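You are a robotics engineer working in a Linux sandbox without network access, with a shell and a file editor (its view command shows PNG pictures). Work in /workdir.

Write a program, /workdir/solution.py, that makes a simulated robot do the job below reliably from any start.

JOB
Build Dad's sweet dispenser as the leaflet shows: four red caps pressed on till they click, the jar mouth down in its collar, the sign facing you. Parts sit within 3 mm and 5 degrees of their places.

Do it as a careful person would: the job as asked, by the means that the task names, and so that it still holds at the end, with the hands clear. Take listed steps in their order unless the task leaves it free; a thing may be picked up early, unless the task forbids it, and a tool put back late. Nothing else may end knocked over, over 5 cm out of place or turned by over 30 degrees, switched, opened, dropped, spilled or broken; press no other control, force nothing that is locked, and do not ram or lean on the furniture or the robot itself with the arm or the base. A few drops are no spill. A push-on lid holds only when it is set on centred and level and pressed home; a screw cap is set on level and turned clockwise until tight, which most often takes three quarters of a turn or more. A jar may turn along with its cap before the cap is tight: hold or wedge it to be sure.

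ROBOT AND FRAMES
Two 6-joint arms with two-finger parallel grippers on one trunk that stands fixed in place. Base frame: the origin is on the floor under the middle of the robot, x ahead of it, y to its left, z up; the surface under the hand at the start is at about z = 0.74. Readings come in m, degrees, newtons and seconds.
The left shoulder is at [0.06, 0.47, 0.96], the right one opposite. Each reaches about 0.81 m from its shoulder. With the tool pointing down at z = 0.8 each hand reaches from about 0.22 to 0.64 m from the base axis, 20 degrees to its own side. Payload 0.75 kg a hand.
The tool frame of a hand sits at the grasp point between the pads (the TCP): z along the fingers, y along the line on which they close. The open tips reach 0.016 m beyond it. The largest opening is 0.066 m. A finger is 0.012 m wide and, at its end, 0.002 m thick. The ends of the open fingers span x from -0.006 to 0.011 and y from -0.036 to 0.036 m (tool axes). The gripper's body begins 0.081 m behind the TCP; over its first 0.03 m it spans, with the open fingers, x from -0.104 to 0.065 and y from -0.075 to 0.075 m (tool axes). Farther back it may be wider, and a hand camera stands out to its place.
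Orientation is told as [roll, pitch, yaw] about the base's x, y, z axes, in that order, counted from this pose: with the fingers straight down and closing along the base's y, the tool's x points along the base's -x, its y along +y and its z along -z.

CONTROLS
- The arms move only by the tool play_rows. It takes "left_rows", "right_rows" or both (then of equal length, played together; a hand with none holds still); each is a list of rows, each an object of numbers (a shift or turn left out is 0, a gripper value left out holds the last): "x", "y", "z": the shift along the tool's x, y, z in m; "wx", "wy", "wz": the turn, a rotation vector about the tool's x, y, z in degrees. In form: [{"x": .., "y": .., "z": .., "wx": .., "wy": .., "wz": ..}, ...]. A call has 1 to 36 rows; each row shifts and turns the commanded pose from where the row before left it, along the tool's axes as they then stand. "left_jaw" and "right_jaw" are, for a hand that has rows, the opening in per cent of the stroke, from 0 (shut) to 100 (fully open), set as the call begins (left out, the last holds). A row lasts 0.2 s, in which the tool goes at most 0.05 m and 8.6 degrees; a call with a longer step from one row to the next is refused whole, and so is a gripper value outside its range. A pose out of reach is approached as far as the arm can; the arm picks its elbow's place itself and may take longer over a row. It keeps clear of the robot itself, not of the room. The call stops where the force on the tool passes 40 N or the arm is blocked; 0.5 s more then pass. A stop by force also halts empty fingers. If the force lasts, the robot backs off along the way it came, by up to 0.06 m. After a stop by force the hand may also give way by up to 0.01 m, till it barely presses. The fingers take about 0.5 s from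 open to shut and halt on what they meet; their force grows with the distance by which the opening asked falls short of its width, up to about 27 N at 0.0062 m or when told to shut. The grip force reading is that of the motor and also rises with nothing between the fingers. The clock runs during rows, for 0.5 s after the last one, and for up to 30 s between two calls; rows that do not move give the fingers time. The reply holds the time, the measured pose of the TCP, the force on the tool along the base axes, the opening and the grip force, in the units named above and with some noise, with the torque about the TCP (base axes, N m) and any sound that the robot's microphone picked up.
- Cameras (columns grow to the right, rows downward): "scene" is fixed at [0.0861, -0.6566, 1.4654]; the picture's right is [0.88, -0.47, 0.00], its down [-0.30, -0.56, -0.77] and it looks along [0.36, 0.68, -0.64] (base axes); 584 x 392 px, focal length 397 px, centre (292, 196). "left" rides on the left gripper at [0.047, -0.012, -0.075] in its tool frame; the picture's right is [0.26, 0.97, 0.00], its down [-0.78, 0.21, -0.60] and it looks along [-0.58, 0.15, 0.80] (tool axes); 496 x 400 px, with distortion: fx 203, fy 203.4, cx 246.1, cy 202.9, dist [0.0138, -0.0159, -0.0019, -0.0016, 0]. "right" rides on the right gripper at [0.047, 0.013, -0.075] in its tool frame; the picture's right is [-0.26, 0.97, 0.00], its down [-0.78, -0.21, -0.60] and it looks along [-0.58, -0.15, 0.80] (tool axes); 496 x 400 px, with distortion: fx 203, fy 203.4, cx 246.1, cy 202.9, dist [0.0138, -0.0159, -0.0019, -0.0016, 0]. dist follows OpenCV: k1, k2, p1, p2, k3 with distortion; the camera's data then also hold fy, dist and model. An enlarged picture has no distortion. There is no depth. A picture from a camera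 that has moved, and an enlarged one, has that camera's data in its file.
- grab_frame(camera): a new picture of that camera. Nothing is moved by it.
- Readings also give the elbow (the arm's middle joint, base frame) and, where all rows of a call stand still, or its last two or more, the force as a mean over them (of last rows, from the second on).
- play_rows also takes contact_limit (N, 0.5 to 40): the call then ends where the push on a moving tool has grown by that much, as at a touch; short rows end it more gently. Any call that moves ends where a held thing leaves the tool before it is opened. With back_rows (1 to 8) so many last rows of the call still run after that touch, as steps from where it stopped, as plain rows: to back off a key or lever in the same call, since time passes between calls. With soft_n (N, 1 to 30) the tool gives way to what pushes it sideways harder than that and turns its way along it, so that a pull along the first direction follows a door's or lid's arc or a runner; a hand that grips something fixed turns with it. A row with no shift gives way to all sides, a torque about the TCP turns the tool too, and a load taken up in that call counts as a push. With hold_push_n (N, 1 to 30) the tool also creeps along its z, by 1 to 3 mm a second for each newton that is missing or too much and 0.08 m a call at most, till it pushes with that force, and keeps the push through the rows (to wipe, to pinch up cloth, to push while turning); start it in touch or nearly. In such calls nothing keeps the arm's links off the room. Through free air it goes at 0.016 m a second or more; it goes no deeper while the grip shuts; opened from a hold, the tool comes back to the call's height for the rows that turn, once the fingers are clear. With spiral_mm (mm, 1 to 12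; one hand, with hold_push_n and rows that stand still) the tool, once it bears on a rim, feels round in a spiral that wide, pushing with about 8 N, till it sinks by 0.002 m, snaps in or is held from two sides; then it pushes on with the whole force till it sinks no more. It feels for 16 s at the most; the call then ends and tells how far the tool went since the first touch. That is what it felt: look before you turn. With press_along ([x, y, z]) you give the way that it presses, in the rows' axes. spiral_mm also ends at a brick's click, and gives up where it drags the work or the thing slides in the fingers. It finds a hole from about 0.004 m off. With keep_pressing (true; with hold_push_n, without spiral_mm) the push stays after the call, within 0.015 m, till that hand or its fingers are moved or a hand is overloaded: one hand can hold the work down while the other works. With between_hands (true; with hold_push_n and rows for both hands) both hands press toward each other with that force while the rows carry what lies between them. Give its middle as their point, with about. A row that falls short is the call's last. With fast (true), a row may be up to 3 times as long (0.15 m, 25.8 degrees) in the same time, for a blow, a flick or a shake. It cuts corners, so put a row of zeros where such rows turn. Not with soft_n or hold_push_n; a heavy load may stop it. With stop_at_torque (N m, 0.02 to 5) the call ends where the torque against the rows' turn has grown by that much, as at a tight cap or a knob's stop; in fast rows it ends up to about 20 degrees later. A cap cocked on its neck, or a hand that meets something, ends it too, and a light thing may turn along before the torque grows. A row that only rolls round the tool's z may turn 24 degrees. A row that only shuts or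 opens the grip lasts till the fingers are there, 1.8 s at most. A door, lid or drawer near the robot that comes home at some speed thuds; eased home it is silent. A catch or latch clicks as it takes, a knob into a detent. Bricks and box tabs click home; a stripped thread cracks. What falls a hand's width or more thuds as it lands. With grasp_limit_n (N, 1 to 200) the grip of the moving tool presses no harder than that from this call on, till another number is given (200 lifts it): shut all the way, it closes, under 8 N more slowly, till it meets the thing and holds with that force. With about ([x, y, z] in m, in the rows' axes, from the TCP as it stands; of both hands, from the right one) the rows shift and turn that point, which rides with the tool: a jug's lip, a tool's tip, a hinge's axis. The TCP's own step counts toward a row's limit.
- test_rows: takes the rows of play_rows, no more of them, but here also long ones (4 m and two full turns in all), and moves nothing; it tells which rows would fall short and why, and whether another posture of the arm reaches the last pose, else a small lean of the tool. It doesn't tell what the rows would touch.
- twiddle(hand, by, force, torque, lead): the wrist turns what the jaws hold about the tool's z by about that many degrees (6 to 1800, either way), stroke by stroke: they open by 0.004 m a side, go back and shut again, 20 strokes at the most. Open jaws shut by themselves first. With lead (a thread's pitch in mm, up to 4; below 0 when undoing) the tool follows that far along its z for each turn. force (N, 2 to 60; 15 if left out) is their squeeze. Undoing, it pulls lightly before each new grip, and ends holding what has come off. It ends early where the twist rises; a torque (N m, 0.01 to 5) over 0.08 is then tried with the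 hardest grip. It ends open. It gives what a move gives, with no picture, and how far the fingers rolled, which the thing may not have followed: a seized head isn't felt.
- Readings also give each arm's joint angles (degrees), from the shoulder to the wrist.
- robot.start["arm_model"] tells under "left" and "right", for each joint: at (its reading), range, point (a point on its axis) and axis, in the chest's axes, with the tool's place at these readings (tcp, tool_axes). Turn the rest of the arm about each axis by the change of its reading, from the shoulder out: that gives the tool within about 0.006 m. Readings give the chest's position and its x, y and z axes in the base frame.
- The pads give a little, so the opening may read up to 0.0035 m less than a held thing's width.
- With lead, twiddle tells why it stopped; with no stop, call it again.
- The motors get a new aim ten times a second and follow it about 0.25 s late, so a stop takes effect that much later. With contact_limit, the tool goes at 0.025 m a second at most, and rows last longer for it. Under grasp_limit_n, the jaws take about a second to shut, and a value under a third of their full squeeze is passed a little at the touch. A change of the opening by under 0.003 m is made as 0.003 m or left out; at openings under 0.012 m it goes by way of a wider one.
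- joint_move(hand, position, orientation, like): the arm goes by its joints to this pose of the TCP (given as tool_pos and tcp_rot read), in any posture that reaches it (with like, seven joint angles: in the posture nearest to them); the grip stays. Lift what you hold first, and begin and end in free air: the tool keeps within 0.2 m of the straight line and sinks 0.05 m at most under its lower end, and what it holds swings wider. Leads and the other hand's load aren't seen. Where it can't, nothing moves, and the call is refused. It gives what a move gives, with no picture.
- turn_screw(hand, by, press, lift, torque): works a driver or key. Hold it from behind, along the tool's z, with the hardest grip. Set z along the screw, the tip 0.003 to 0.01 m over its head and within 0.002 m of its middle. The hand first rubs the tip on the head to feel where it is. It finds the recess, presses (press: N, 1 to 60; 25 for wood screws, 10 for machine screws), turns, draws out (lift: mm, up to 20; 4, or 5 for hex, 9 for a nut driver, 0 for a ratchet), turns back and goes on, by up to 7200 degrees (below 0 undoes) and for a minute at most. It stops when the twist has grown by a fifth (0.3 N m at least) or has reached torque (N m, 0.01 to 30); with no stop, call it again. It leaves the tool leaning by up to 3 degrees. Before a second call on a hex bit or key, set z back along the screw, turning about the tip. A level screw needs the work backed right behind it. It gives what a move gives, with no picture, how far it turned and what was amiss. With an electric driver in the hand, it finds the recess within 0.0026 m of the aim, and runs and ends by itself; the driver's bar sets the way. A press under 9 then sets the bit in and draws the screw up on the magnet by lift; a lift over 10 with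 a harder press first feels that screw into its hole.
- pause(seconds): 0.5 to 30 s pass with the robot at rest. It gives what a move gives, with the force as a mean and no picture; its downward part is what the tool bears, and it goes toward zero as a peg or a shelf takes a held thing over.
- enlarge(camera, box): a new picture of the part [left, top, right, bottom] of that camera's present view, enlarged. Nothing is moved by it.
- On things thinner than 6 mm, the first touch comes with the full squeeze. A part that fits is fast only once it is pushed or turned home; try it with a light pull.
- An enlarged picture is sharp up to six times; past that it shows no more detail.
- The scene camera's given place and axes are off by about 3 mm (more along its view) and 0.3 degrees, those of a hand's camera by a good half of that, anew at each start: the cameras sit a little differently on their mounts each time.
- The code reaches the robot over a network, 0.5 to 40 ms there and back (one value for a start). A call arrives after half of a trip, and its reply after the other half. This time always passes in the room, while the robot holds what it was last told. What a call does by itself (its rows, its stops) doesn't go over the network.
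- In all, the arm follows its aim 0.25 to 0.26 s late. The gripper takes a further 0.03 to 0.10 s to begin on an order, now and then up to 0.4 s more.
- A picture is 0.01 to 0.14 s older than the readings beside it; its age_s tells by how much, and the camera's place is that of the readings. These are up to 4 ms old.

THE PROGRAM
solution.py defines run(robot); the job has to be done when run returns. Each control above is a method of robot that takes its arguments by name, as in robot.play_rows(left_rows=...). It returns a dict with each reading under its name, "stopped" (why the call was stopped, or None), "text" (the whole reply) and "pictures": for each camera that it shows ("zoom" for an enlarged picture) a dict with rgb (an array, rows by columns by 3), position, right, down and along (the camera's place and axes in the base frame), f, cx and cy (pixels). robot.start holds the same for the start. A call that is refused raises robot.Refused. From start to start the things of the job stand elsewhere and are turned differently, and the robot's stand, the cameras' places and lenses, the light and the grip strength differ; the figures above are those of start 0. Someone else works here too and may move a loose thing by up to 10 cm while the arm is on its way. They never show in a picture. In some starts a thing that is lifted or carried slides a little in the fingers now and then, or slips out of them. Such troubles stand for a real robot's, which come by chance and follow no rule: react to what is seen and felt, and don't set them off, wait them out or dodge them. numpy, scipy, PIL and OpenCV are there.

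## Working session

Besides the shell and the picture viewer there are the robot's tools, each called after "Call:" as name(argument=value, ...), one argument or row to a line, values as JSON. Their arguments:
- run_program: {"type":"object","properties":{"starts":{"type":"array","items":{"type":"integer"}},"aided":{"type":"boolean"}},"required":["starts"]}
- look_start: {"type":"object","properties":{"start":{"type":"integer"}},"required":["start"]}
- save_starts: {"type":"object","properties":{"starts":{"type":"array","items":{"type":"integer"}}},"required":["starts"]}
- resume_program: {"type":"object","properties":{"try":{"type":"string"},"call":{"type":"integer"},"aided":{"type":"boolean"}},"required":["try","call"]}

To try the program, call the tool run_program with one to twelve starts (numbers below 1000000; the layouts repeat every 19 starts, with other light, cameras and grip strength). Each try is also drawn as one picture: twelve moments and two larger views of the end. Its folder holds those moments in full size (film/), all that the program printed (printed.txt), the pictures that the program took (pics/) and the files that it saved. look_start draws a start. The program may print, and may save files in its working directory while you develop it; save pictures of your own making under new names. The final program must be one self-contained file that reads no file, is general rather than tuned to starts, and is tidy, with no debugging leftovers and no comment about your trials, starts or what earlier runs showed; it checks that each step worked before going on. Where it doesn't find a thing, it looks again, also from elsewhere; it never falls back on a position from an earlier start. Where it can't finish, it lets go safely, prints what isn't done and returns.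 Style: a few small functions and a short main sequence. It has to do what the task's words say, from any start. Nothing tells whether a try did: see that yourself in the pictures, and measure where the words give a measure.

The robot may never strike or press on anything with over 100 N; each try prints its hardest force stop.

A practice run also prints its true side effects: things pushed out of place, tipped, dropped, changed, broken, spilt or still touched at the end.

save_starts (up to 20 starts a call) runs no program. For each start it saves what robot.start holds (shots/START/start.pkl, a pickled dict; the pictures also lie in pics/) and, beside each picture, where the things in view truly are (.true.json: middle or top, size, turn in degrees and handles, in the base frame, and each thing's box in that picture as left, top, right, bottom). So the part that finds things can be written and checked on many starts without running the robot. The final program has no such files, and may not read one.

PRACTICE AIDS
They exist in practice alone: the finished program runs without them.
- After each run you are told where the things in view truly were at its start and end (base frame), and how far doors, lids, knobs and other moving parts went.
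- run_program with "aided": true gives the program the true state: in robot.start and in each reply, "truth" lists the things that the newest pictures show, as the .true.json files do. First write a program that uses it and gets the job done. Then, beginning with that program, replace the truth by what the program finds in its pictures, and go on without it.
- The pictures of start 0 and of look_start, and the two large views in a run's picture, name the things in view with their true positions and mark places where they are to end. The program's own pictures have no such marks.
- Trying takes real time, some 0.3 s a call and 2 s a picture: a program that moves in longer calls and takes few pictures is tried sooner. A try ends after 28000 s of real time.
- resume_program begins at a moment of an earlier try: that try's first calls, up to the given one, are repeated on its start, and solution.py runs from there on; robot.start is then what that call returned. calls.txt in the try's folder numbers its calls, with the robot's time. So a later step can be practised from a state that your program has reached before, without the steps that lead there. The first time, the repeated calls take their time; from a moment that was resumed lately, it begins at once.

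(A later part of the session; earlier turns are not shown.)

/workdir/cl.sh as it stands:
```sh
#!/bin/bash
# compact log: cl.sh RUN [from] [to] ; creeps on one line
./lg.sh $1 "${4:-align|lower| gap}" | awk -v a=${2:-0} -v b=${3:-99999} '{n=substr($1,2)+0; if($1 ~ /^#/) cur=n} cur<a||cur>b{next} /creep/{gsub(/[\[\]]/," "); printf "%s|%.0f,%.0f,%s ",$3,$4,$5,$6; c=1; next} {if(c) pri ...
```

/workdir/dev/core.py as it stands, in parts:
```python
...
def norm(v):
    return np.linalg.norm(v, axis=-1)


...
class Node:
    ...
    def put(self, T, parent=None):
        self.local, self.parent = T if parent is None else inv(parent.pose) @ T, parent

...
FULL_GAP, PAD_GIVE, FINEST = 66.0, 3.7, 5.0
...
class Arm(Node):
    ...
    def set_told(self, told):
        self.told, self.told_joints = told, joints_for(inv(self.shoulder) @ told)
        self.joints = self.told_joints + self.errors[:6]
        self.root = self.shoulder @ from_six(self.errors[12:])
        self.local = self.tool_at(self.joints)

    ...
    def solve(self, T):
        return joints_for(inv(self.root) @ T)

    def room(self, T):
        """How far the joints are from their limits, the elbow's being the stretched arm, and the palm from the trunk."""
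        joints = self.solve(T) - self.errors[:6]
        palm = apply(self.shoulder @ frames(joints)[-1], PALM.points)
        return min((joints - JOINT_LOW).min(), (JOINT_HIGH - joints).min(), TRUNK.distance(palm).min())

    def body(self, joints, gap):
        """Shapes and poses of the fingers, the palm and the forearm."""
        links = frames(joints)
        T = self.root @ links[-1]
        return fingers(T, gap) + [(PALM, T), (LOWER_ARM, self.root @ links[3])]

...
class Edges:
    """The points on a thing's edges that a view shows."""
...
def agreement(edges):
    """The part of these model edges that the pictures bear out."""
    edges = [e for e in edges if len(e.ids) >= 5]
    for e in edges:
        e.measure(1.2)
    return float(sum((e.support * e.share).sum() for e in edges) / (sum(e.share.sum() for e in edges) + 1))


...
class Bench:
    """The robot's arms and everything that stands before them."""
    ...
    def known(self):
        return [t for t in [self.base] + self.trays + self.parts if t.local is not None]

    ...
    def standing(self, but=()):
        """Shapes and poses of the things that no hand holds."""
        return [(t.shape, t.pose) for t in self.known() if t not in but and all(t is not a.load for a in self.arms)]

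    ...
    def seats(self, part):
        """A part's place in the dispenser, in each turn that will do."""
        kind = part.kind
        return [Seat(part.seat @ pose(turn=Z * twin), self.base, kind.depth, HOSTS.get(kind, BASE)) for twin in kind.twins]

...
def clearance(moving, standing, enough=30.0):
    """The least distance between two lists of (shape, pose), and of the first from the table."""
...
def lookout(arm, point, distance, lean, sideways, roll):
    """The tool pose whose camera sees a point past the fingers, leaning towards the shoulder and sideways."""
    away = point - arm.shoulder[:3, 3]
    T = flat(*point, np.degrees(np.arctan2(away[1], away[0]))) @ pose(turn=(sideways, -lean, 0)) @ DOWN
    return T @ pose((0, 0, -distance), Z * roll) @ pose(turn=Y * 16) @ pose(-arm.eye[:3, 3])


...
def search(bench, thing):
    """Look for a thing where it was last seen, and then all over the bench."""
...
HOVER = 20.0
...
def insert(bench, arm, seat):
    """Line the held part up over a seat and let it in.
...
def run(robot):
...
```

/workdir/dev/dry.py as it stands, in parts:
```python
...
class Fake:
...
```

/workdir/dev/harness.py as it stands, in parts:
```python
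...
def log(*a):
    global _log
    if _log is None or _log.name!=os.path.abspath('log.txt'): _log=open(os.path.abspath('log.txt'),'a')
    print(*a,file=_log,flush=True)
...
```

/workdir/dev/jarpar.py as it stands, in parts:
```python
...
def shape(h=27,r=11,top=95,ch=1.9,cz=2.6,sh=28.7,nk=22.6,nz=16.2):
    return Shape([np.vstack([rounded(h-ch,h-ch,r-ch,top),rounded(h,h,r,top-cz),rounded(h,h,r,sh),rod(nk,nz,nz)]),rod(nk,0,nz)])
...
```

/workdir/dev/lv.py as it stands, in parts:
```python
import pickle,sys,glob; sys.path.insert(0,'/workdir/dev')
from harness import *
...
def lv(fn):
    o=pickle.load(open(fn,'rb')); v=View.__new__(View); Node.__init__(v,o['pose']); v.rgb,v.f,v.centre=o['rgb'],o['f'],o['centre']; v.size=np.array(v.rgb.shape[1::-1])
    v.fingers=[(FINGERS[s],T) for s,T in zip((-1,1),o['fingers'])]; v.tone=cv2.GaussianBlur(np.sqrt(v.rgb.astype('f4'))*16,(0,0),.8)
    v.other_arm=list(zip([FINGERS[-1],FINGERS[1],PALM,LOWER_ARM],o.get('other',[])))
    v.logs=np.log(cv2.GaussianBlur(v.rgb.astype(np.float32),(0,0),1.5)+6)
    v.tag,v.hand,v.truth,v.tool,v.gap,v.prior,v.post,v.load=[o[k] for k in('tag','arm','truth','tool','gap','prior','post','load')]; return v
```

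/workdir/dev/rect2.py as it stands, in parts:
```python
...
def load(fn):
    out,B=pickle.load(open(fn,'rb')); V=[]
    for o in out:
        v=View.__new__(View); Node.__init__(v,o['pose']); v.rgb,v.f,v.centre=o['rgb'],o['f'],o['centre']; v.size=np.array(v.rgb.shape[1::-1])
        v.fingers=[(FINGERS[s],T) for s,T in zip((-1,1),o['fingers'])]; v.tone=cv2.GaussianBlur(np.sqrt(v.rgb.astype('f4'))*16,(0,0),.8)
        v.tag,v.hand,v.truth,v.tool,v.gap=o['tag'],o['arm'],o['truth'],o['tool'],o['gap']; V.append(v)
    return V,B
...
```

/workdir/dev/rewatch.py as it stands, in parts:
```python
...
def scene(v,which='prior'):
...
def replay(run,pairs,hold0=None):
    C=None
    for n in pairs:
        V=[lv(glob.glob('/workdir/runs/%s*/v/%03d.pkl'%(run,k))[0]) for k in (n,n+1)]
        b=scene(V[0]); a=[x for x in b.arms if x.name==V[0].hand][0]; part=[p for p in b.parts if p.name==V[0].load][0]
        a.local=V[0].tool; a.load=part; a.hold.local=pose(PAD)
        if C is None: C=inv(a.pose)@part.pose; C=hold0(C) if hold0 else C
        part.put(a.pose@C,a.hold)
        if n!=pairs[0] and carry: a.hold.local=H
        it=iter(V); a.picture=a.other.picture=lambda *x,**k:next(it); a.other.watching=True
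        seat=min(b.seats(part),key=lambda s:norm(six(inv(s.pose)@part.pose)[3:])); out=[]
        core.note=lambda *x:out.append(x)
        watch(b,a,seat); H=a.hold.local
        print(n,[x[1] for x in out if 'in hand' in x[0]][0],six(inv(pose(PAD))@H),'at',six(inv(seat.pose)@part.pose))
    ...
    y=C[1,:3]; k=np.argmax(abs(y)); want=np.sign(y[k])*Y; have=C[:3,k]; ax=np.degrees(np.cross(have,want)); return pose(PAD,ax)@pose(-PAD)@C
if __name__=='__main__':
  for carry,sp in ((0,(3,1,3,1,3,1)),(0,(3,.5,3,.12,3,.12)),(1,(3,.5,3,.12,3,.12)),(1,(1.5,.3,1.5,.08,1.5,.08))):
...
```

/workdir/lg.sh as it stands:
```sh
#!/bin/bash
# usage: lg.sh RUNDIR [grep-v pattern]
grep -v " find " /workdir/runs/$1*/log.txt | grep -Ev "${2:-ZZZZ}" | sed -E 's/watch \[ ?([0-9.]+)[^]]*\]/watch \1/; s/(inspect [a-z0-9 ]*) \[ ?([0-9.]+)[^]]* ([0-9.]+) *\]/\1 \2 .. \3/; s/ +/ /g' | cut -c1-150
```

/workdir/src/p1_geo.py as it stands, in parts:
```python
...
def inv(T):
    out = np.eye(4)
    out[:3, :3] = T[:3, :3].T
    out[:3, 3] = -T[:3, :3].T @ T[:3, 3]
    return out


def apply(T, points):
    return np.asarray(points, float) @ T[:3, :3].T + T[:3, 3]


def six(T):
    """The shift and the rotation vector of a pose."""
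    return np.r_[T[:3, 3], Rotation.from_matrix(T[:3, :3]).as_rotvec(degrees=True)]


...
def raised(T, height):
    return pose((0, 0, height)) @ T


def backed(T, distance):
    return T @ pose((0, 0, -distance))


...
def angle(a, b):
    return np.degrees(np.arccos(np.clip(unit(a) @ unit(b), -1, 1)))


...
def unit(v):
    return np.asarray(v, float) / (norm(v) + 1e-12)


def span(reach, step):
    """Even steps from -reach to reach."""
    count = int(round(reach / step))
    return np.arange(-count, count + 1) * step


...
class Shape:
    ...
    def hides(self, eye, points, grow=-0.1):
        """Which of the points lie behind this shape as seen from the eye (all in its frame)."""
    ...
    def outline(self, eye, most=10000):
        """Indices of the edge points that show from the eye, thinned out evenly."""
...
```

View /tmp/o.png

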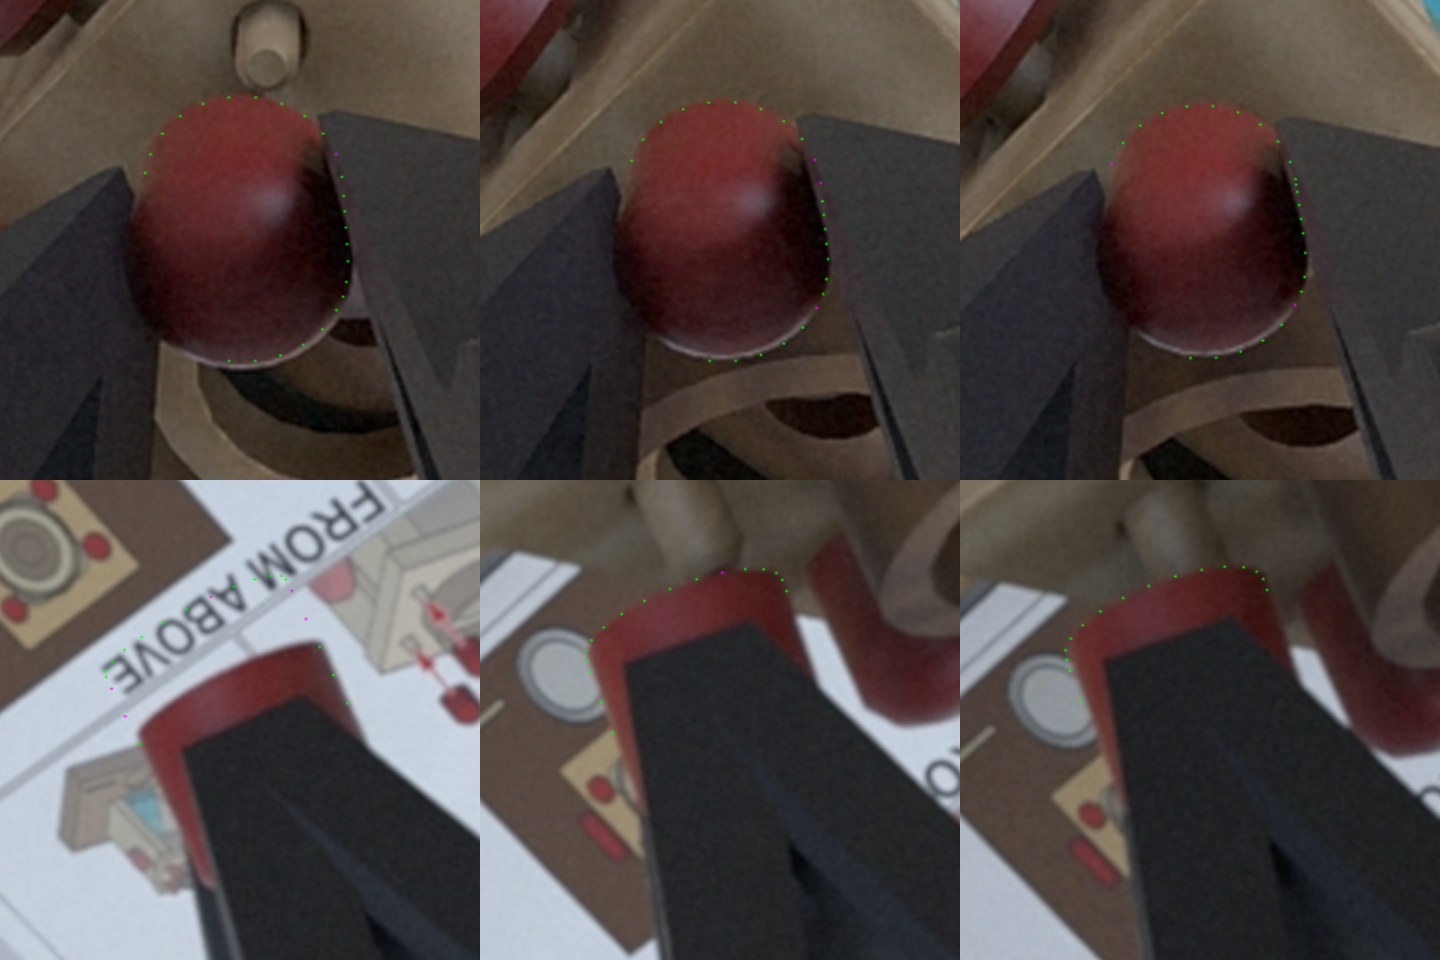

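```bash
cd /workdir
ls -d runs/04[3-6]_* runs/05[0-2]_* | tr '\n' ' '; echo; ./cl.sh 044_start104 0 99999 | awk '/plan cap 4/,/state cap_4/' | cut -c1-220; grep -n "^SURE" src/*.py; grep -c "inspect cap" runs/04[34]_*/log.txt | tr '\n' ' '
```

```text
runs/043_start76 runs/043_start78 runs/043_start80 runs/043_start82 runs/043_start84 runs/043_start86 runs/043_start88 runs/043_start93 runs/044_start100 runs/044_start102 runs/044_start104 runs/044_start106 runs/044_start108 runs/044_start109 runs/044_start110 runs/044_start111 runs/044_start113 runs/044_start96 runs/044_start98 runs/045_start98 runs/046_start98 runs/050_start122 runs/051_start108 runs/052_start108 
#620 plan cap 4 right True 0.5 [ -0.3 -1 21.9 137.6 105.6 -12 ]
#623 look cap 4 9.7 [ 0.3 -0.5 -0.3 -0.2 -0.1 -0.5]
#627 grasp cap 4 [ 0.2 -0.8 0.6 0.1 -0.4 -0.3]
#633 in hand [8.3] [-0.8 -0.8 -0.2 0.2 -1.6 -0.1]
#633 watch 2 9.5 [-0.3 -0.8 -1.1 0.1 -2.6 -0.1] at [ 1.3 1.9 39 -2.5 1.2 0.1] rise 39.4
#636 in hand [9.] [-0.7 0.2 -0.4 -0.1 3.2 0.1]
#636 watch 2 9.3 [-0.4 0.3 -0.8 -0.1 3.5 0.1] at [ 0.5 -0.6 23.2 2.9 -0.7 0.4] rise 23.6
23.1|0,-1,23.2 19.3|0,0,19.3 14.0|0,0,14 12.9|0,-1,12.9 10.6|0,0,10.6 10.3|0,0,10.3 9.5|0,0,9.7 8.7|0,-1,8.8 6.2|1,1,6.2 4.8|1,1,4.8 
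#647 in hand [9.] [-0.4 -0.3 0.7 -0.3 0.6 0 ]
#647 watch 2 9.3 [-0.1 -0.2 0.3 -0.4 0.1 0 ] at [ 0.1 0.6 3.8 4.8 -2 0.1] rise 4.5
3.8|0,1,3.8 2.4|0,0,2.7 1.6|0,0,2.1 0.8|0,0,2 -0.0|0,-1,1.9 -0.8|0,-1,1.1 -1.6|0,-1,1.1 -2.4|0,-1,1 
#656 in hand [9.4] [-0.1 0.1 -0.2 -0.2 0.4 0 ]
#656 watch 2 9.4 [0 0.1 -0.2 -0.3 0.4 0 ] at [ 0 0.2 0.8 4.9 -2 -0.3] rise 1.6
#657 TEXT heard: snap
#657 press 4 [-1.2 -1.3 -1.2] [-3.5, -5.8, 5.3]
== state cap_4 call 662 time 1288.4 1322.4 cpu 83
src/p5_plan.py:244:SURE, LIKELY = 0.62, 0.66
runs/043_start76/log.txt:0 runs/043_start78/log.txt:0 runs/043_start80/log.txt:0 runs/043_start82/log.txt:0 runs/043_start84/log.txt:0 runs/043_start86/log.txt:0 runs/043_start88/log.txt:0 runs/043_start93/log.txt:0 runs/044_start100/log.txt:0 runs/044_start102/log.txt:0 runs/044_start104/log.txt:0 runs/044_start106/log.txt:0 runs/044_start108/log.txt:0 runs/044_start109/log.txt:0 runs/044_start110/log.txt:0 runs/044_start111/log.txt:0 runs/044_start113/log.txt:0 runs/044_start96/log.txt:0 runs/044_start98/log.txt:0 
```

```bash
cd /workdir && cat > /tmp/ws.py <<'E'
import re,glob,collections,numpy as np
rows=[]
for f in sorted(glob.glob('runs/04[34]_*/log.txt')):
    part=None
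    for l in open(f):
        m=re.search(r'plan (.*?) (left|right) ',l)
        if m: part=m.group(1)
        m=re.search(r' watch (\d) ([\d.]+) \[(.*?)\] at \[(.*?)\] rise (\S+)',l)
        if m: rows.append((f.split('/')[1],part.split(' ')[0] if part.startswith('cap') else part,int(m.group(1)),float(m.group(2)),np.array(m.group(3).split(),float),l.split()[0]))
by=collections.defaultdict(list)
for r in rows: by[r[1]].append(r)
for k,v in by.items():
    a=np.array([r[3] for r in v]); s=np.array([np.linalg.norm(r[4][:3]) for r in v])
    print('%-18s n %3d one-view %2d agree p5 %.1f med %.1f  shift med %.1f p95 %.1f max %.1f'%(k,len(v),sum(r[2]==1 for r in v),np.percentile(a,5),np.median(a),np.median(s),np.percentile(s,95),s.max()))
print([(r[0][4:],r[5],r[3]) for r in by['cap'] if r[3]<8 or r[2]==1])
E
python3 /tmp/ws.py; grep -h " press " runs/04[34]_*/log.txt | awk '{print $3}' | sort -n | uniq -c
```

```text
chute              n  74 one-view  0 agree p5 9.5 med 9.9  shift med 0.1 p95 1.8 max 3.1
right side board   n  80 one-view  0 agree p5 9.0 med 9.4  shift med 0.2 p95 1.9 max 2.2
left side board    n  74 one-view  0 agree p5 8.1 med 9.3  shift med 0.2 p95 2.3 max 6.1
drum               n  74 one-view  0 agree p5 8.5 med 9.0  shift med 0.2 p95 2.0 max 2.6
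acrylic pane       n  74 one-view  0 agree p5 8.1 med 8.8  shift med 0.6 p95 2.1 max 3.8
back panel         n  74 one-view  0 agree p5 8.7 med 9.2  shift med 0.5 p95 1.6 max 3.7
top plate          n  72 one-view  0 agree p5 9.1 med 9.5  shift med 0.2 p95 1.5 max 2.6
cap                n 297 one-view  0 agree p5 8.5 med 9.3  shift med 0.5 p95 2.5 max 4.0
jar                n  99 one-view  0 agree p5 6.6 med 7.4  shift med 0.3 p95 1.6 max 4.1
dish               n  80 one-view  0 agree p5 7.8 med 8.6  shift med 0.3 p95 4.3 max 7.4
sign               n  68 one-view  4 agree p5 7.8 med 8.8  shift med 0.7 p95 2.4 max 3.3
[('start100', '#681', 7.2), ('start100', '#686', 7.6), ('start104', '#501', 7.7)]
     70 4
     52 7
     10 10
      1 13
```

```bash
cd /workdir/dev && cat lv.py; cat > /tmp/pv.py <<'E'
import sys; sys.path.insert(0,'/workdir/dev')
from rewatch import *
import re,collections
from multiprocessing import Pool
def one(run):
    out=[]; b=Bench(Fake(1)); things={t.name:t for t in [b.base]+b.trays+b.parts}; part=None
    for l in open(run+'/log.txt'):
        m=re.match(r'#(\d+)  watch (\d) ([\d.]+) .* rise (\S+)',l)
        if not m or m.group(2)!='2': continue
        n=int(m.group(1))
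        try: V=[lv(run+'/v/%03d.pkl'%k) for k in (n-1,n)]
        except Exception as e: continue
        for t in things.values(): t.local=None; t.parent=None
        for k,T in V[0].post.items(): things[k].put(T)
        p=things[V[0].load]; E=[Edges(v,p,b.known()) for v in V]
        out.append((run.split('_')[-1],n,p.name,float(m.group(3)),float(m.group(4)),[agreement([e]) for e in E],[len(e.ids) for e in E],[e.share.sum() if len(e.ids)>=5 else 0 for e in E]))
    return out
if __name__=='__main__':
    R=sum(Pool(4).map(one,sorted(glob.glob('/workdir/runs/04[34]_*'))),[]); pickle.dump(R,open('/tmp/pv.pkl','wb'))
    by=collections.defaultdict(list)
    for r in R: by[r[2][:3] if r[2].startswith('cap') else r[2]].append(r)
    for k,v in by.items():
        a=np.array([r[5] for r in v]); n=np.array([r[6] for r in v]); print('%-17s'%k,len(v),'own',np.percentile(a[:,0],[0,5,50]).round(2),'watcher',np.percentile(a[:,1],[0,2,5,50]).round(2),'n',np.percentile(n[:,1],[0,5,50]))
    for r in R:
        if min(r[5])<0.45: print(r[:5],np.round(r[5],2),r[6])
E
nproc; time python3 /tmp/pv.py 2>&1 | tail -70
```

```text
import pickle,sys,glob; sys.path.insert(0,'/workdir/dev')
from harness import *
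from truthy import true_things
from rect2 import rectify
from rect import paste
def lv(fn):
    o=pickle.load(open(fn,'rb')); v=View.__new__(View); Node.__init__(v,o['pose']); v.rgb,v.f,v.centre=o['rgb'],o['f'],o['centre']; v.size=np.array(v.rgb.shape[1::-1])
    v.fingers=[(FINGERS[s],T) for s,T in zip((-1,1),o['fingers'])]; v.tone=cv2.GaussianBlur(np.sqrt(v.rgb.astype('f4'))*16,(0,0),.8)
    v.other_arm=list(zip([FINGERS[-1],FINGERS[1],PALM,LOWER_ARM],o.get('other',[])))
    v.logs=np.log(cv2.GaussianBlur(v.rgb.astype(np.float32),(0,0),1.5)+6)
    v.tag,v.hand,v.truth,v.tool,v.gap,v.prior,v.post,v.load=[o[k] for k in('tag','arm','truth','tool','gap','prior','post','load')]; return v
2
chute             74 own [0.98 0.98 0.99] watcher [0.93 0.94 0.95 0.99] n [110.   111.65 127.5 ]
right side board  80 own [0.83 0.87 0.92] watcher [0.83 0.87 0.88 0.97] n [ 95.   103.95 170.  ]
left side board   74 own [0.83 0.87 0.92] watcher [0.82 0.84 0.85 0.92] n [117.  143.7 248. ]
drum              74 own [0.79 0.79 0.84] watcher [0.81 0.81 0.84 0.92] n [116.   207.65 312.  ]
acrylic pane      74 own [0.5  0.64 0.8 ] watcher [0.77 0.79 0.84 0.91] n [ 69.   73.  109.5]
back panel        74 own [0.67 0.69 0.85] watcher [0.67 0.84 0.91 0.97] n [ 43.  45. 106.]
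top plate         72 own [0.84 0.88 0.95] watcher [0.9  0.92 0.93 0.97] n [319.  336.2 362.5]
cap               297 own [0.74 0.84 0.94] watcher [0.   0.   0.   0.88] n [ 0.  1. 11.]
jar               99 own [0.42 0.45 0.53] watcher [0.67 0.68 0.69 0.79] n [167.  172.6 198. ]
dish              80 own [0.63 0.7  0.84] watcher [0.64 0.65 0.69 0.81] n [ 77.  109.9 129.5]
sign              64 own [0.88 0.91 0.96] watcher [0.72 0.73 0.75 0.9 ] n [57.   61.15 81.  ]
('start76', 535, 'cap 2', 8.4, 4.6) [0.93 0.  ] [20, 0]
('start76', 545, 'cap 2', 8.6, 0.9) [0.94 0.  ] [20, 0]
('start76', 580, 'cap 3', 8.7, 4.4) [0.95 0.  ] [25, 0]
('start76', 626, 'cap 4', 9.3, 4.0) [0.94 0.  ] [22, 3]
('start76', 633, 'cap 4', 9.3, 3.0) [0.95 0.  ] [22, 0]
('start76', 656, 'jar', 6.7, 30.2) [0.44 0.75] [161, 184]
('start76', 865, 'jar', 6.8, 26.4) [0.42 0.72] [159, 185]
('start80', 673, 'cap 4', 9.0, 1.3) [0.94 0.  ] [24, 4]
('start80', 692, 'jar', 6.1, 30.5) [0.45 0.68] [168, 229]
('start82', 479, 'cap 1', 9.3, 4.1) [0.9 0. ] [22, 2]
('start82', 485, 'cap 1', 9.2, 1.5) [0.94 0.  ] [22, 4]
('start82', 552, 'cap 2', 8.7, 5.0) [0.95 0.  ] [23, 0]
('start82', 561, 'cap 2', 8.7, 2.2) [0.95 0.  ] [23, 0]
('start84', 536, 'cap 2', 8.7, 4.2) [0.95 0.  ] [23, 0]
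('start84', 545, 'cap 2', 8.7, 2.2) [0.93 0.  ] [23, 0]
('start86', 505, 'cap 1', 9.5, 13.9) [0.95 0.33] [22, 5]
('start86', 592, 'cap 1', 9.1, 4.8) [0.91 0.  ] [31, 3]
('start86', 676, 'cap 2', 8.6, 0.7) [0.94 0.  ] [26, 4]
('start86', 709, 'cap 3', 9.1, 3.3) [0.92 0.  ] [25, 4]
('start86', 717, 'cap 3', 9.0, 3.5) [0.94 0.  ] [25, 1]
('start86', 751, 'cap 4', 9.0, 3.7) [0.95 0.  ] [25, 2]
('start86', 759, 'cap 4', 9.1, 0.9) [0.95 0.  ] [25, 1]
('start88', 517, 'cap 2', 8.6, 6.6) [0.94 0.  ] [23, 0]
('start88', 527, 'cap 2', 8.6, 2.3) [0.95 0.  ] [23, 0]
('start88', 607, 'cap 4', 9.1, 2.9) [0.86 0.  ] [22, 3]
('start93', 630, 'cap 4', 9.4, 5.0) [0.9 0. ] [21, 3]
('start93', 640, 'cap 4', 9.5, 2.6) [0.91 0.  ] [23, 3]
('start100', 681, 'cap 3', 7.2, 2.6) [0.8 0.4] [21, 9]
('start100', 686, 'cap 3', 7.6, 1.9) [0.88 0.27] [20, 7]
('start100', 750, 'jar', 8.7, 33.4) [0.43 0.7 ] [168, 230]
('start104', 501, 'cap 1', 7.7, 31.1) [0.95 0.27] [20, 10]
('start104', 612, 'cap 3', 9.5, 1.3) [0.95 0.  ] [22, 4]
('start108', 464, 'cap 1', 9.0, 4.3) [0.9 0. ] [25, 1]
('start108', 534, 'cap 2', 9.2, 4.3) [0.92 0.  ] [23, 0]
('start108', 543, 'cap 2', 9.1, 1.8) [0.91 0.  ] [23, 0]
('start108', 580, 'cap 3', 8.2, 3.5) [0.94 0.36] [21, 7]
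('start109', 469, 'cap 1', 9.4, 17.8) [0.94 0.  ] [19, 3]
('start109', 483, 'cap 1', 8.4, 4.1) [0.84 0.  ] [11, 0]
('start109', 492, 'cap 1', 8.8, -0.9) [0.88 0.  ] [10, 0]
('start110', 668, 'jar', 7.6, 28.5) [0.44 0.8 ] [162, 241]
('start111', 513, 'cap 2', 8.7, 2.8) [0.94 0.45] [21, 6]
('start111', 556, 'cap 3', 8.5, 3.2) [0.85 0.  ] [23, 3]
('start96', 599, 'cap 2', 9.5, 3.1) [0.95 0.  ] [25, 3]
('start96', 607, 'cap 2', 9.5, 1.6) [0.95 0.  ] [27, 2]
('start96', 652, 'cap 3', 9.1, 3.2) [0.91 0.  ] [25, 2]
('start96', 721, 'jar', 8.2, 25.8) [0.42 0.78] [168, 232]
real	0m11.661s
user	0m13.679s
sys	0m2.173s
```

```bash
cd /workdir/dev && sed -n 1,222p ../src/p1_geo.py | grep -n "def hides" -B2 -A22; cat > /tmp/pw.py <<'E'
import sys; sys.path.insert(0,'/workdir/dev')
from rewatch import *
import re,collections
from multiprocessing import Pool
def options_for(b,arm,seat):
    part, watcher, tool = arm.load, arm.other, seat.handover @ inv(arm.carried)
    points = apply(raised(seat.pose, seat.depth + 4), part.shape.points[part.shape.points[:, 2].argsort()[::3]])
    foot, weights = points[:len(points) // 4].mean(0), np.linspace(1, 0.2, len(points))
    ways = (tool, backed(tool, 90), raised(tool, seat.depth - seat.glide + HOVER), arm.pose)
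    busy = b.standing() + [shape for T in ways for shape in arm.body(arm.solve(T), FULL_GAP)]
    covers = [(t.shape, t.pose) for t in b.known() if not t.kind.clear and t is not part] + arm.body(arm.solve(ways[2]), arm.gap)
    own_sight = foot - (tool @ arm.eye)[:3, 3]; out=[]
    for distance, lean, sideways in itertools.product((240, 300, 380), (25, 40, 55), span(45, 15)):
        T = lookout(watcher, foot, distance, lean, sideways, 0)
        if watcher.room(T) > 5 and clearance(watcher.body(watcher.solve(T), watcher.gap), busy) >= 30:
            eye = (T @ watcher.eye)[:3, 3]
            hidden = np.any([shape.hides(apply(inv(P), eye), apply(inv(P), points)) for shape, P in covers], axis=0)
            infos=[]
            for h in (20,9,2):
                P=raised(seat.pose,h); ids=part.shape.outline(apply(inv(P),eye)); pts=apply(P,part.shape.points[ids]); al=part.shape.along[ids]@P[:3,:3].T
                cov=[(t.shape,t.pose,-0.3) for t in b.known() if not t.kind.clear and t is not part and t.seat is not None]+[(s,Q,2.5) for s,Q in arm.body(arm.solve(raised(tool,h)),arm.gap)]
                vis=~np.any([s.hides(apply(inv(Q),eye),apply(inv(Q),pts),g) for s,Q,g in cov],axis=0)
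                nrm=np.cross(al,pts-eye); nrm/=norm(nrm)[:,None]+1e-9
                infos.append((vis*part.shape.length[ids]*(nrm@unit(own_sight))**2).sum()*(240/distance)**2)
            out.append((np.average(hidden,weights=weights),np.sin(np.radians(angle(foot - eye, own_sight))),abs(unit(foot - eye) @ tool[:3, 1]),distance,lean,sideways,*infos))
    return np.array(out)
def one(run):
    out=[]; first=False
    for l in open(run+'/log.txt'):
        if ' plan cap' in l: first=True
        m=re.match(r'#(\d+)  watch (\d)',l)
        if not(m and first): continue
        first=False; v=lv(run+'/v/%03d.pkl'%(int(m.group(1))-1)); b=scene(v); a=[x for x in b.arms if x.name==v.hand][0]; part=[p for p in b.parts if p.name==v.load][0]
        a.set_told(v.tool); a.gap=v.gap; a.load=part; part.put(part.pose,a.hold); a.other.gap=66
        seat=min(b.seats(part),key=lambda s:norm(six(inv(s.pose)@part.pose)[3:]))
        out.append((run.split('_')[-1],v.load,v.hand,options_for(b,a,seat)))
    return out
if __name__=='__main__':
    R=sum(Pool(2).map(one,sorted(glob.glob('/workdir/runs/04[34]_*'))),[]); pickle.dump(R,open('/tmp/pw.pkl','wb')); print(len(R))
E
time python3 /tmp/pw.py && python3 - <<'E'
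import pickle,numpy as np
np.set_printoptions(precision=1,suppress=True,linewidth=200)
R=pickle.load(open('/tmp/pw.pkl','rb'))
rules={'now':lambda o:o[:,0]-(o[:,1]+o[:,2])/2+o[:,3]/1000,'sin':lambda o:o[:,0]-o[:,1]+o[:,3]/1000,'sin/2':lambda o:o[:,0]-o[:,1]/2+o[:,3]/1000,'sin-across':lambda o:o[:,0]-(o[:,1]-o[:,2])/2+o[:,3]/1000,'best':lambda o:-o[:,6:].min(1),'bestsum':lambda o:-np.sqrt(o[:,6:]).sum(1)}
for k,f in rules.items():
    I=np.array([o[f(o).argmin()] for *_,o in R if len(o)])
    print('%-10s'%k,*['h%d '%h+str(np.percentile(I[:,6+j],[0,10,25,50])) for j,h in enumerate((20,9,2))],'across',np.median(I[:,2]).round(2),'sin',np.median(I[:,1]).round(2))
print([len(o) for *_,o in R])
E
```

```text
182-        return distance
183-
184:    def hides(self, eye, points, grow=-0.1):
185-        """Which of the points lie behind this shape as seen from the eye (all in its frame)."""
186-        rays = points - eye
187-        cuts = [c.crossing(eye, rays, 0.1) for c in self.cuts]
188-        hidden = np.zeros(len(points), bool)
189-        for solid in self.adds:
190-            enter, leave = solid.crossing(eye, rays, grow)
191-            enter, leave = np.maximum(enter, 0), np.minimum(leave, 0.999)
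192-            for t in [enter] + [out for _, out in cuts]:
193-                solid_here = (t >= enter) & (t < leave)
194-                for a, b in cuts:
195-                    solid_here &= (t < a) | (t >= b)
196-                hidden |= solid_here
197-        return hidden
198-
199-    def outline(self, eye, most=10000):
200-        """Indices of the edge points that show from the eye, thinned out evenly."""
201-        rays = self.points - eye
202-        rim = (rays * self.n1).sum(1) * (rays * self.n2).sum(1) < 0
203-        ids = np.flatnonzero(~self.smooth | rim)
204-        ids = ids[::len(ids) // most + 1]
205-        return ids[~self.hides(eye, self.points[ids])]
206-
75
now        h20 [ 6.6 10.4 11.9 15.7] h9 [ 2.9  7.6  8.7 10.4] h2 [0.2 3.3 5.7 9.6] across 0.83 sin 0.93
sin        h20 [11.2 15.2 16.5 18.3] h9 [ 2.9  4.5  7.2 10.4] h2 [0.2 1.2 3.2 7.8] across 0.65 sin 0.99
sin/2      h20 [ 9.6 15.2 16.5 18.3] h9 [ 2.9  5.   7.6 10.4] h2 [0.2 1.8 3.3 7.9] across 0.65 sin 0.99
sin-across h20 [ 4.1 11.4 12.8 14.6] h9 [ 2.4  4.   7.3 10.4] h2 [1.5 2.5 5.8 7.7] across 0.18 sin 0.96
best       h20 [ 7.7 11.6 14.9 18.3] h9 [ 7.7 10.  11.7 15.8] h2 [ 7.6  9.2 10.5 13.4] across 0.61 sin 0.9
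bestsum    h20 [ 9.5 12.4 17.1 19.2] h9 [ 8.  10.  12.5 16.4] h2 [ 3.6  8.2  9.8 13.4] across 0.59 sin 0.92
[33, 29, 37, 31, 31, 50, 38, 31, 29, 48, 37, 31, 27, 29, 43, 35, 27, 31, 42, 40, 30, 40, 36, 33, 29, 32, 29, 37, 31, 30, 29, 24, 26, 25, 36, 36, 22, 19, 31, 36, 24, 25, 30, 37, 33, 26, 30, 50, 39, 32, 30, 30, 42, 37, 31, 50, 39, 26, 30, 48, 38, 30, 32, 29, 37, 30, 31, 50, 50, 39, 29, 31, 29, 37, 31]
real	0m13.504s
user	0m25.740s
sys	0m0.173s
```

```bash
cd /workdir/dev && sed -i 's/            infos=\[\]/            infos=[]; lens=[]/; s/^\( *\)infos.append(/\1lens.append((vis*part.shape.length[ids]).sum()); infos.append(/; s/distance,lean,sideways,\*infos))/distance,lean,sideways,*infos,*lens))/' /tmp/pw.py && python3 /tmp/pw.py && python3 - <<'E'
import pickle,numpy as np
np.set_printoptions(precision=1,suppress=True,linewidth=200)
R=pickle.load(open('/tmp/pw.pkl','rb'))
now=lambda o:o[:,0]-(o[:,1]+o[:,2])/2+o[:,3]/1000
rules={'now':now,'best':lambda o:-o[:,6:9].min(1)}
for L in (20,30,40,60):
    for k in (1,2):
        rules['L%d k%d h2'%(L,k)]=lambda o,L=L,k=k:now(o)+k*np.maximum(0,1-o[:,11]/L)
        rules['L%d k%d h9,2'%(L,k)]=lambda o,L=L,k=k:now(o)+k*np.maximum(0,1-o[:,10:12].min(1)/L)
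for k,f in rules.items():
    I=np.array([o[f(o).argmin()] for *_,o in R if len(o)])
    print('%-13s'%k,*['h%d '%h+str(np.percentile(I[:,6+j],[0,10,25,50])) for j,h in enumerate((20,9,2))],'across',np.median(I[:,2]).round(2),'sin',np.percentile(I[:,1],10).round(2),'len',np.percentile(I[:,11],[0,50]))
E
```

```text
75
now           h20 [ 6.6 10.4 11.9 15.7] h9 [ 2.9  7.6  8.7 10.4] h2 [0.2 3.3 5.7 9.6] across 0.83 sin 0.83 len [ 3.6 25.4]
best          h20 [ 7.7 11.6 14.9 18.3] h9 [ 7.7 10.  11.7 15.8] h2 [ 7.6  9.2 10.5 13.4] across 0.61 sin 0.78 len [13.  31.9]
L20 k1 h2     h20 [ 6.5  9.8 11.  12.6] h9 [ 3.3  7.7  9.1 11.1] h2 [1.4 5.2 7.6 9.8] across 0.85 sin 0.79 len [12.6 26.1]
L20 k1 h9,2   h20 [ 6.5  9.8 11.  12.6] h9 [ 3.3  7.7  9.1 11.1] h2 [1.4 5.2 7.6 9.8] across 0.85 sin 0.79 len [12.6 26.1]
L20 k2 h2     h20 [ 6.5  9.8 11.  12.6] h9 [ 5.2  7.8  9.2 11.1] h2 [2.3 5.3 7.9 9.9] across 0.85 sin 0.79 len [15.  26.1]
L20 k2 h9,2   h20 [ 6.5  9.8 11.  12.6] h9 [ 5.2  7.8  9.2 11.1] h2 [2.3 5.3 7.9 9.9] across 0.85 sin 0.79 len [15.  26.1]
L30 k1 h2     h20 [ 6.1  9.8 11.3 13.1] h9 [ 5.2  7.3  9.2 11.1] h2 [ 2.3  5.2  7.6 10.3] across 0.82 sin 0.79 len [12.  30.2]
L30 k1 h9,2   h20 [ 6.1  9.8 11.3 13.1] h9 [ 5.2  7.3  9.2 11.1] h2 [ 2.3  5.2  7.6 10.3] across 0.82 sin 0.79 len [12.  30.2]
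L30 k2 h2     h20 [ 6.1  9.8 11.8 13.3] h9 [ 5.7  8.1  9.9 11.7] h2 [ 2.6  5.8  8.5 10.5] across 0.82 sin 0.79 len [12.6 31.7]
L30 k2 h9,2   h20 [ 6.1  9.8 11.8 13.3] h9 [ 5.7  8.1  9.9 11.7] h2 [ 2.6  5.8  8.5 10.5] across 0.82 sin 0.79 len [12.6 31.7]
L40 k1 h2     h20 [ 7.5 10.3 11.8 13.7] h9 [ 6.8  8.5  9.1 11.1] h2 [ 2.7  4.3  7.6 10.3] across 0.82 sin 0.79 len [12.  31.9]
L40 k1 h9,2   h20 [ 7.5 10.3 11.8 13.7] h9 [ 6.8  8.5  9.1 11.1] h2 [ 2.7  4.3  7.6 10.3] across 0.82 sin 0.79 len [12.  31.9]
L40 k2 h2     h20 [ 4.2  7.6 11.5 13.7] h9 [ 3.8  6.9  9.2 12.1] h2 [ 2.6  5.2  7.4 10.9] across 0.81 sin 0.79 len [12.6 32.3]
L40 k2 h9,2   h20 [ 4.2  7.6 11.3 13.5] h9 [ 3.8  6.9  9.  12.1] h2 [ 2.6  5.2  7.4 10.6] across 0.81 sin 0.79 len [12.6 32.3]
L60 k1 h2     h20 [ 7.5 10.4 11.9 14.2] h9 [ 6.8  8.5  9.1 11.3] h2 [ 2.7  4.1  7.6 10.3] across 0.82 sin 0.79 len [12.  30.5]
L60 k1 h9,2   h20 [ 7.5 10.3 11.8 13.7] h9 [ 6.8  8.5  9.1 11.1] h2 [2.7 4.1 7.6 9.9] across 0.83 sin 0.79 len [12.  30.2]
L60 k2 h2     h20 [ 4.2  8.  11.7 13.5] h9 [ 3.8  6.9  9.2 11.6] h2 [ 2.3  4.9  7.4 10.6] across 0.81 sin 0.79 len [12.  32.3]
L60 k2 h9,2   h20 [ 4.2  8.  11.8 13.4] h9 [ 3.8  6.9  9.1 11.6] h2 [ 2.3  4.9  7.4 10.5] across 0.81 sin 0.79 len [12.  31.9]
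```

```bash
cd /workdir/dev && python3 - <<'E'
import pickle,numpy as np
np.set_printoptions(precision=1,suppress=True,linewidth=200)
R=pickle.load(open('/tmp/pw.pkl','rb'))
now=lambda o:o[:,0]-(o[:,1]+o[:,2])/2+o[:,3]/1000
raw=lambda o,j:o[:,j]*(o[:,3]/240)**2
rules={'now':now,'best':lambda o:-o[:,6:9].min(1)}
for L in (15,25):
    for k in (1,2,3):
        rules['L%d k%d h2'%(L,k)]=lambda o,L=L,k=k:now(o)+k*np.maximum(0,1-o[:,8]/L)
        rules['L%d k%d h2raw'%(L,k)]=lambda o,L=L,k=k:now(o)+k*np.maximum(0,1-raw(o,8)/L)
        rules['L%d k%d h9,2'%(L,k)]=lambda o,L=L,k=k:now(o)+k*np.maximum(0,1-o[:,7:9].min(1)/L)
for k,f in rules.items():
    I=np.array([o[f(o).argmin()] for *_,o in R if len(o)])
    print('%-13s'%k,*['h%d '%h+str(np.percentile(I[:,6+j],[0,10,25,50])) for j,h in enumerate((20,9,2))],'across',np.median(I[:,2]).round(2),'sin',np.percentile(I[:,1],10).round(2),'len',np.percentile(I[:,11],[0,50]),'d',I[:,3].mean().round(),'lean',I[:,4].mean().round())
E
```

```text
now           h20 [ 6.6 10.4 11.9 15.7] h9 [ 2.9  7.6  8.7 10.4] h2 [0.2 3.3 5.7 9.6] across 0.83 sin 0.83 len [ 3.6 25.4] d 240.0 lean 55.0
best          h20 [ 7.7 11.6 14.9 18.3] h9 [ 7.7 10.  11.7 15.8] h2 [ 7.6  9.2 10.5 13.4] across 0.61 sin 0.78 len [13.  31.9] d 244.0 lean 54.0
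L15 k1 h2     h20 [ 8.7 11.8 14.5 17.9] h9 [ 6.8 10.  11.8 15.4] h2 [ 3.9  7.5  9.7 13.4] across 0.79 sin 0.79 len [12.6 28.7] d 241.0 lean 53.0
L15 k1 h2raw  h20 [ 6.7 11.1 13.5 17.2] h9 [ 6.2  9.3 11.4 15.4] h2 [ 4.8  7.4  9.6 13.4] across 0.73 sin 0.81 len [12.6 27.8] d 250.0 lean 53.0
L15 k1 h9,2   h20 [ 8.7 11.8 14.5 17.9] h9 [ 6.8 10.  11.8 15.4] h2 [ 3.9  7.5  9.7 13.4] across 0.79 sin 0.79 len [12.6 28.7] d 241.0 lean 53.0
L15 k2 h2     h20 [ 8.7 11.8 14.5 18. ] h9 [ 6.8 10.2 12.3 15.2] h2 [ 5.5  8.5 10.1 13.4] across 0.68 sin 0.79 len [13.  28.7] d 241.0 lean 54.0
L15 k2 h2raw  h20 [ 4.2  8.6 13.9 16.3] h9 [ 3.8  7.6 11.1 14.7] h2 [ 3.8  7.5  8.5 13.4] across 0.65 sin 0.85 len [15.2 27.8] d 265.0 lean 53.0
L15 k2 h9,2   h20 [ 8.7 11.8 14.5 18. ] h9 [ 6.8 10.2 12.3 15.2] h2 [ 5.5  8.5 10.1 13.4] across 0.68 sin 0.79 len [13.  28.7] d 241.0 lean 54.0
L15 k3 h2     h20 [ 8.7 11.8 14.5 17.7] h9 [ 6.8 10.  11.5 14.8] h2 [ 5.5  8.9 10.3 13.4] across 0.65 sin 0.79 len [13.  28.7] d 242.0 lean 54.0
L15 k3 h2raw  h20 [ 4.1  7.6 12.  16.2] h9 [ 3.8  6.7 10.3 13.7] h2 [ 3.8  6.4  8.  13.1] across 0.65 sin 0.85 len [15.2 28.7] d 274.0 lean 53.0
L15 k3 h9,2   h20 [ 8.7 11.8 14.5 17.7] h9 [ 6.8 10.  11.5 14.8] h2 [ 5.5  8.9 10.3 13.4] across 0.65 sin 0.79 len [13.  28.7] d 242.0 lean 54.0
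L25 k1 h2     h20 [ 8.7 11.5 14.9 18.3] h9 [ 6.8  9.6 11.1 16.5] h2 [ 3.9  7.5  8.9 13.1] across 0.81 sin 0.79 len [12.6 31.7] d 240.0 lean 54.0
L25 k1 h2raw  h20 [ 7.5 11.3 12.6 17.7] h9 [ 6.8  9.1 11.  15.1] h2 [ 4.5  7.3  8.8 12.5] across 0.8 sin 0.79 len [12.6 31.9] d 251.0 lean 53.0
L25 k1 h9,2   h20 [ 8.7 11.5 14.9 18.3] h9 [ 6.8  9.6 11.1 16.4] h2 [ 3.9  7.5  8.9 13.1] across 0.81 sin 0.79 len [12.6 30.5] d 240.0 lean 54.0
L25 k2 h2     h20 [ 8.7 11.8 14.9 18.3] h9 [ 6.8 10.  12.3 16.5] h2 [ 5.5  8.1  9.9 13.4] across 0.66 sin 0.79 len [12.6 31.9] d 241.0 lean 54.0
L25 k2 h2raw  h20 [ 6.5 10.6 12.4 17.6] h9 [ 6.2  8.8 11.4 14.8] h2 [ 5.5  7.5  8.9 13.2] across 0.65 sin 0.84 len [12.6 31.9] d 259.0 lean 53.0
L25 k2 h9,2   h20 [ 8.7 11.8 14.9 18.4] h9 [ 6.8 10.  12.3 16.5] h2 [ 5.5  8.1  9.9 13.4] across 0.69 sin 0.79 len [12.6 31.7] d 241.0 lean 54.0
L25 k3 h2     h20 [ 8.7 11.8 14.9 18.3] h9 [ 6.8 10.2 12.3 16.4] h2 [ 5.5  8.5 10.1 13.4] across 0.62 sin 0.79 len [13.  31.9] d 241.0 lean 54.0
L25 k3 h2raw  h20 [ 4.2  9.1 12.4 16.2] h9 [ 3.8  7.8 11.2 13.2] h2 [ 3.8  7.6  8.6 13.1] across 0.59 sin 0.85 len [15.2 31.7] d 271.0 lean 53.0
L25 k3 h9,2   h20 [ 8.7 11.8 14.9 18.4] h9 [ 6.8 10.2 12.3 16.4] h2 [ 5.5  8.5 10.1 13.4] across 0.69 sin 0.79 len [13.  31.7] d 241.0 lean 54.0
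```

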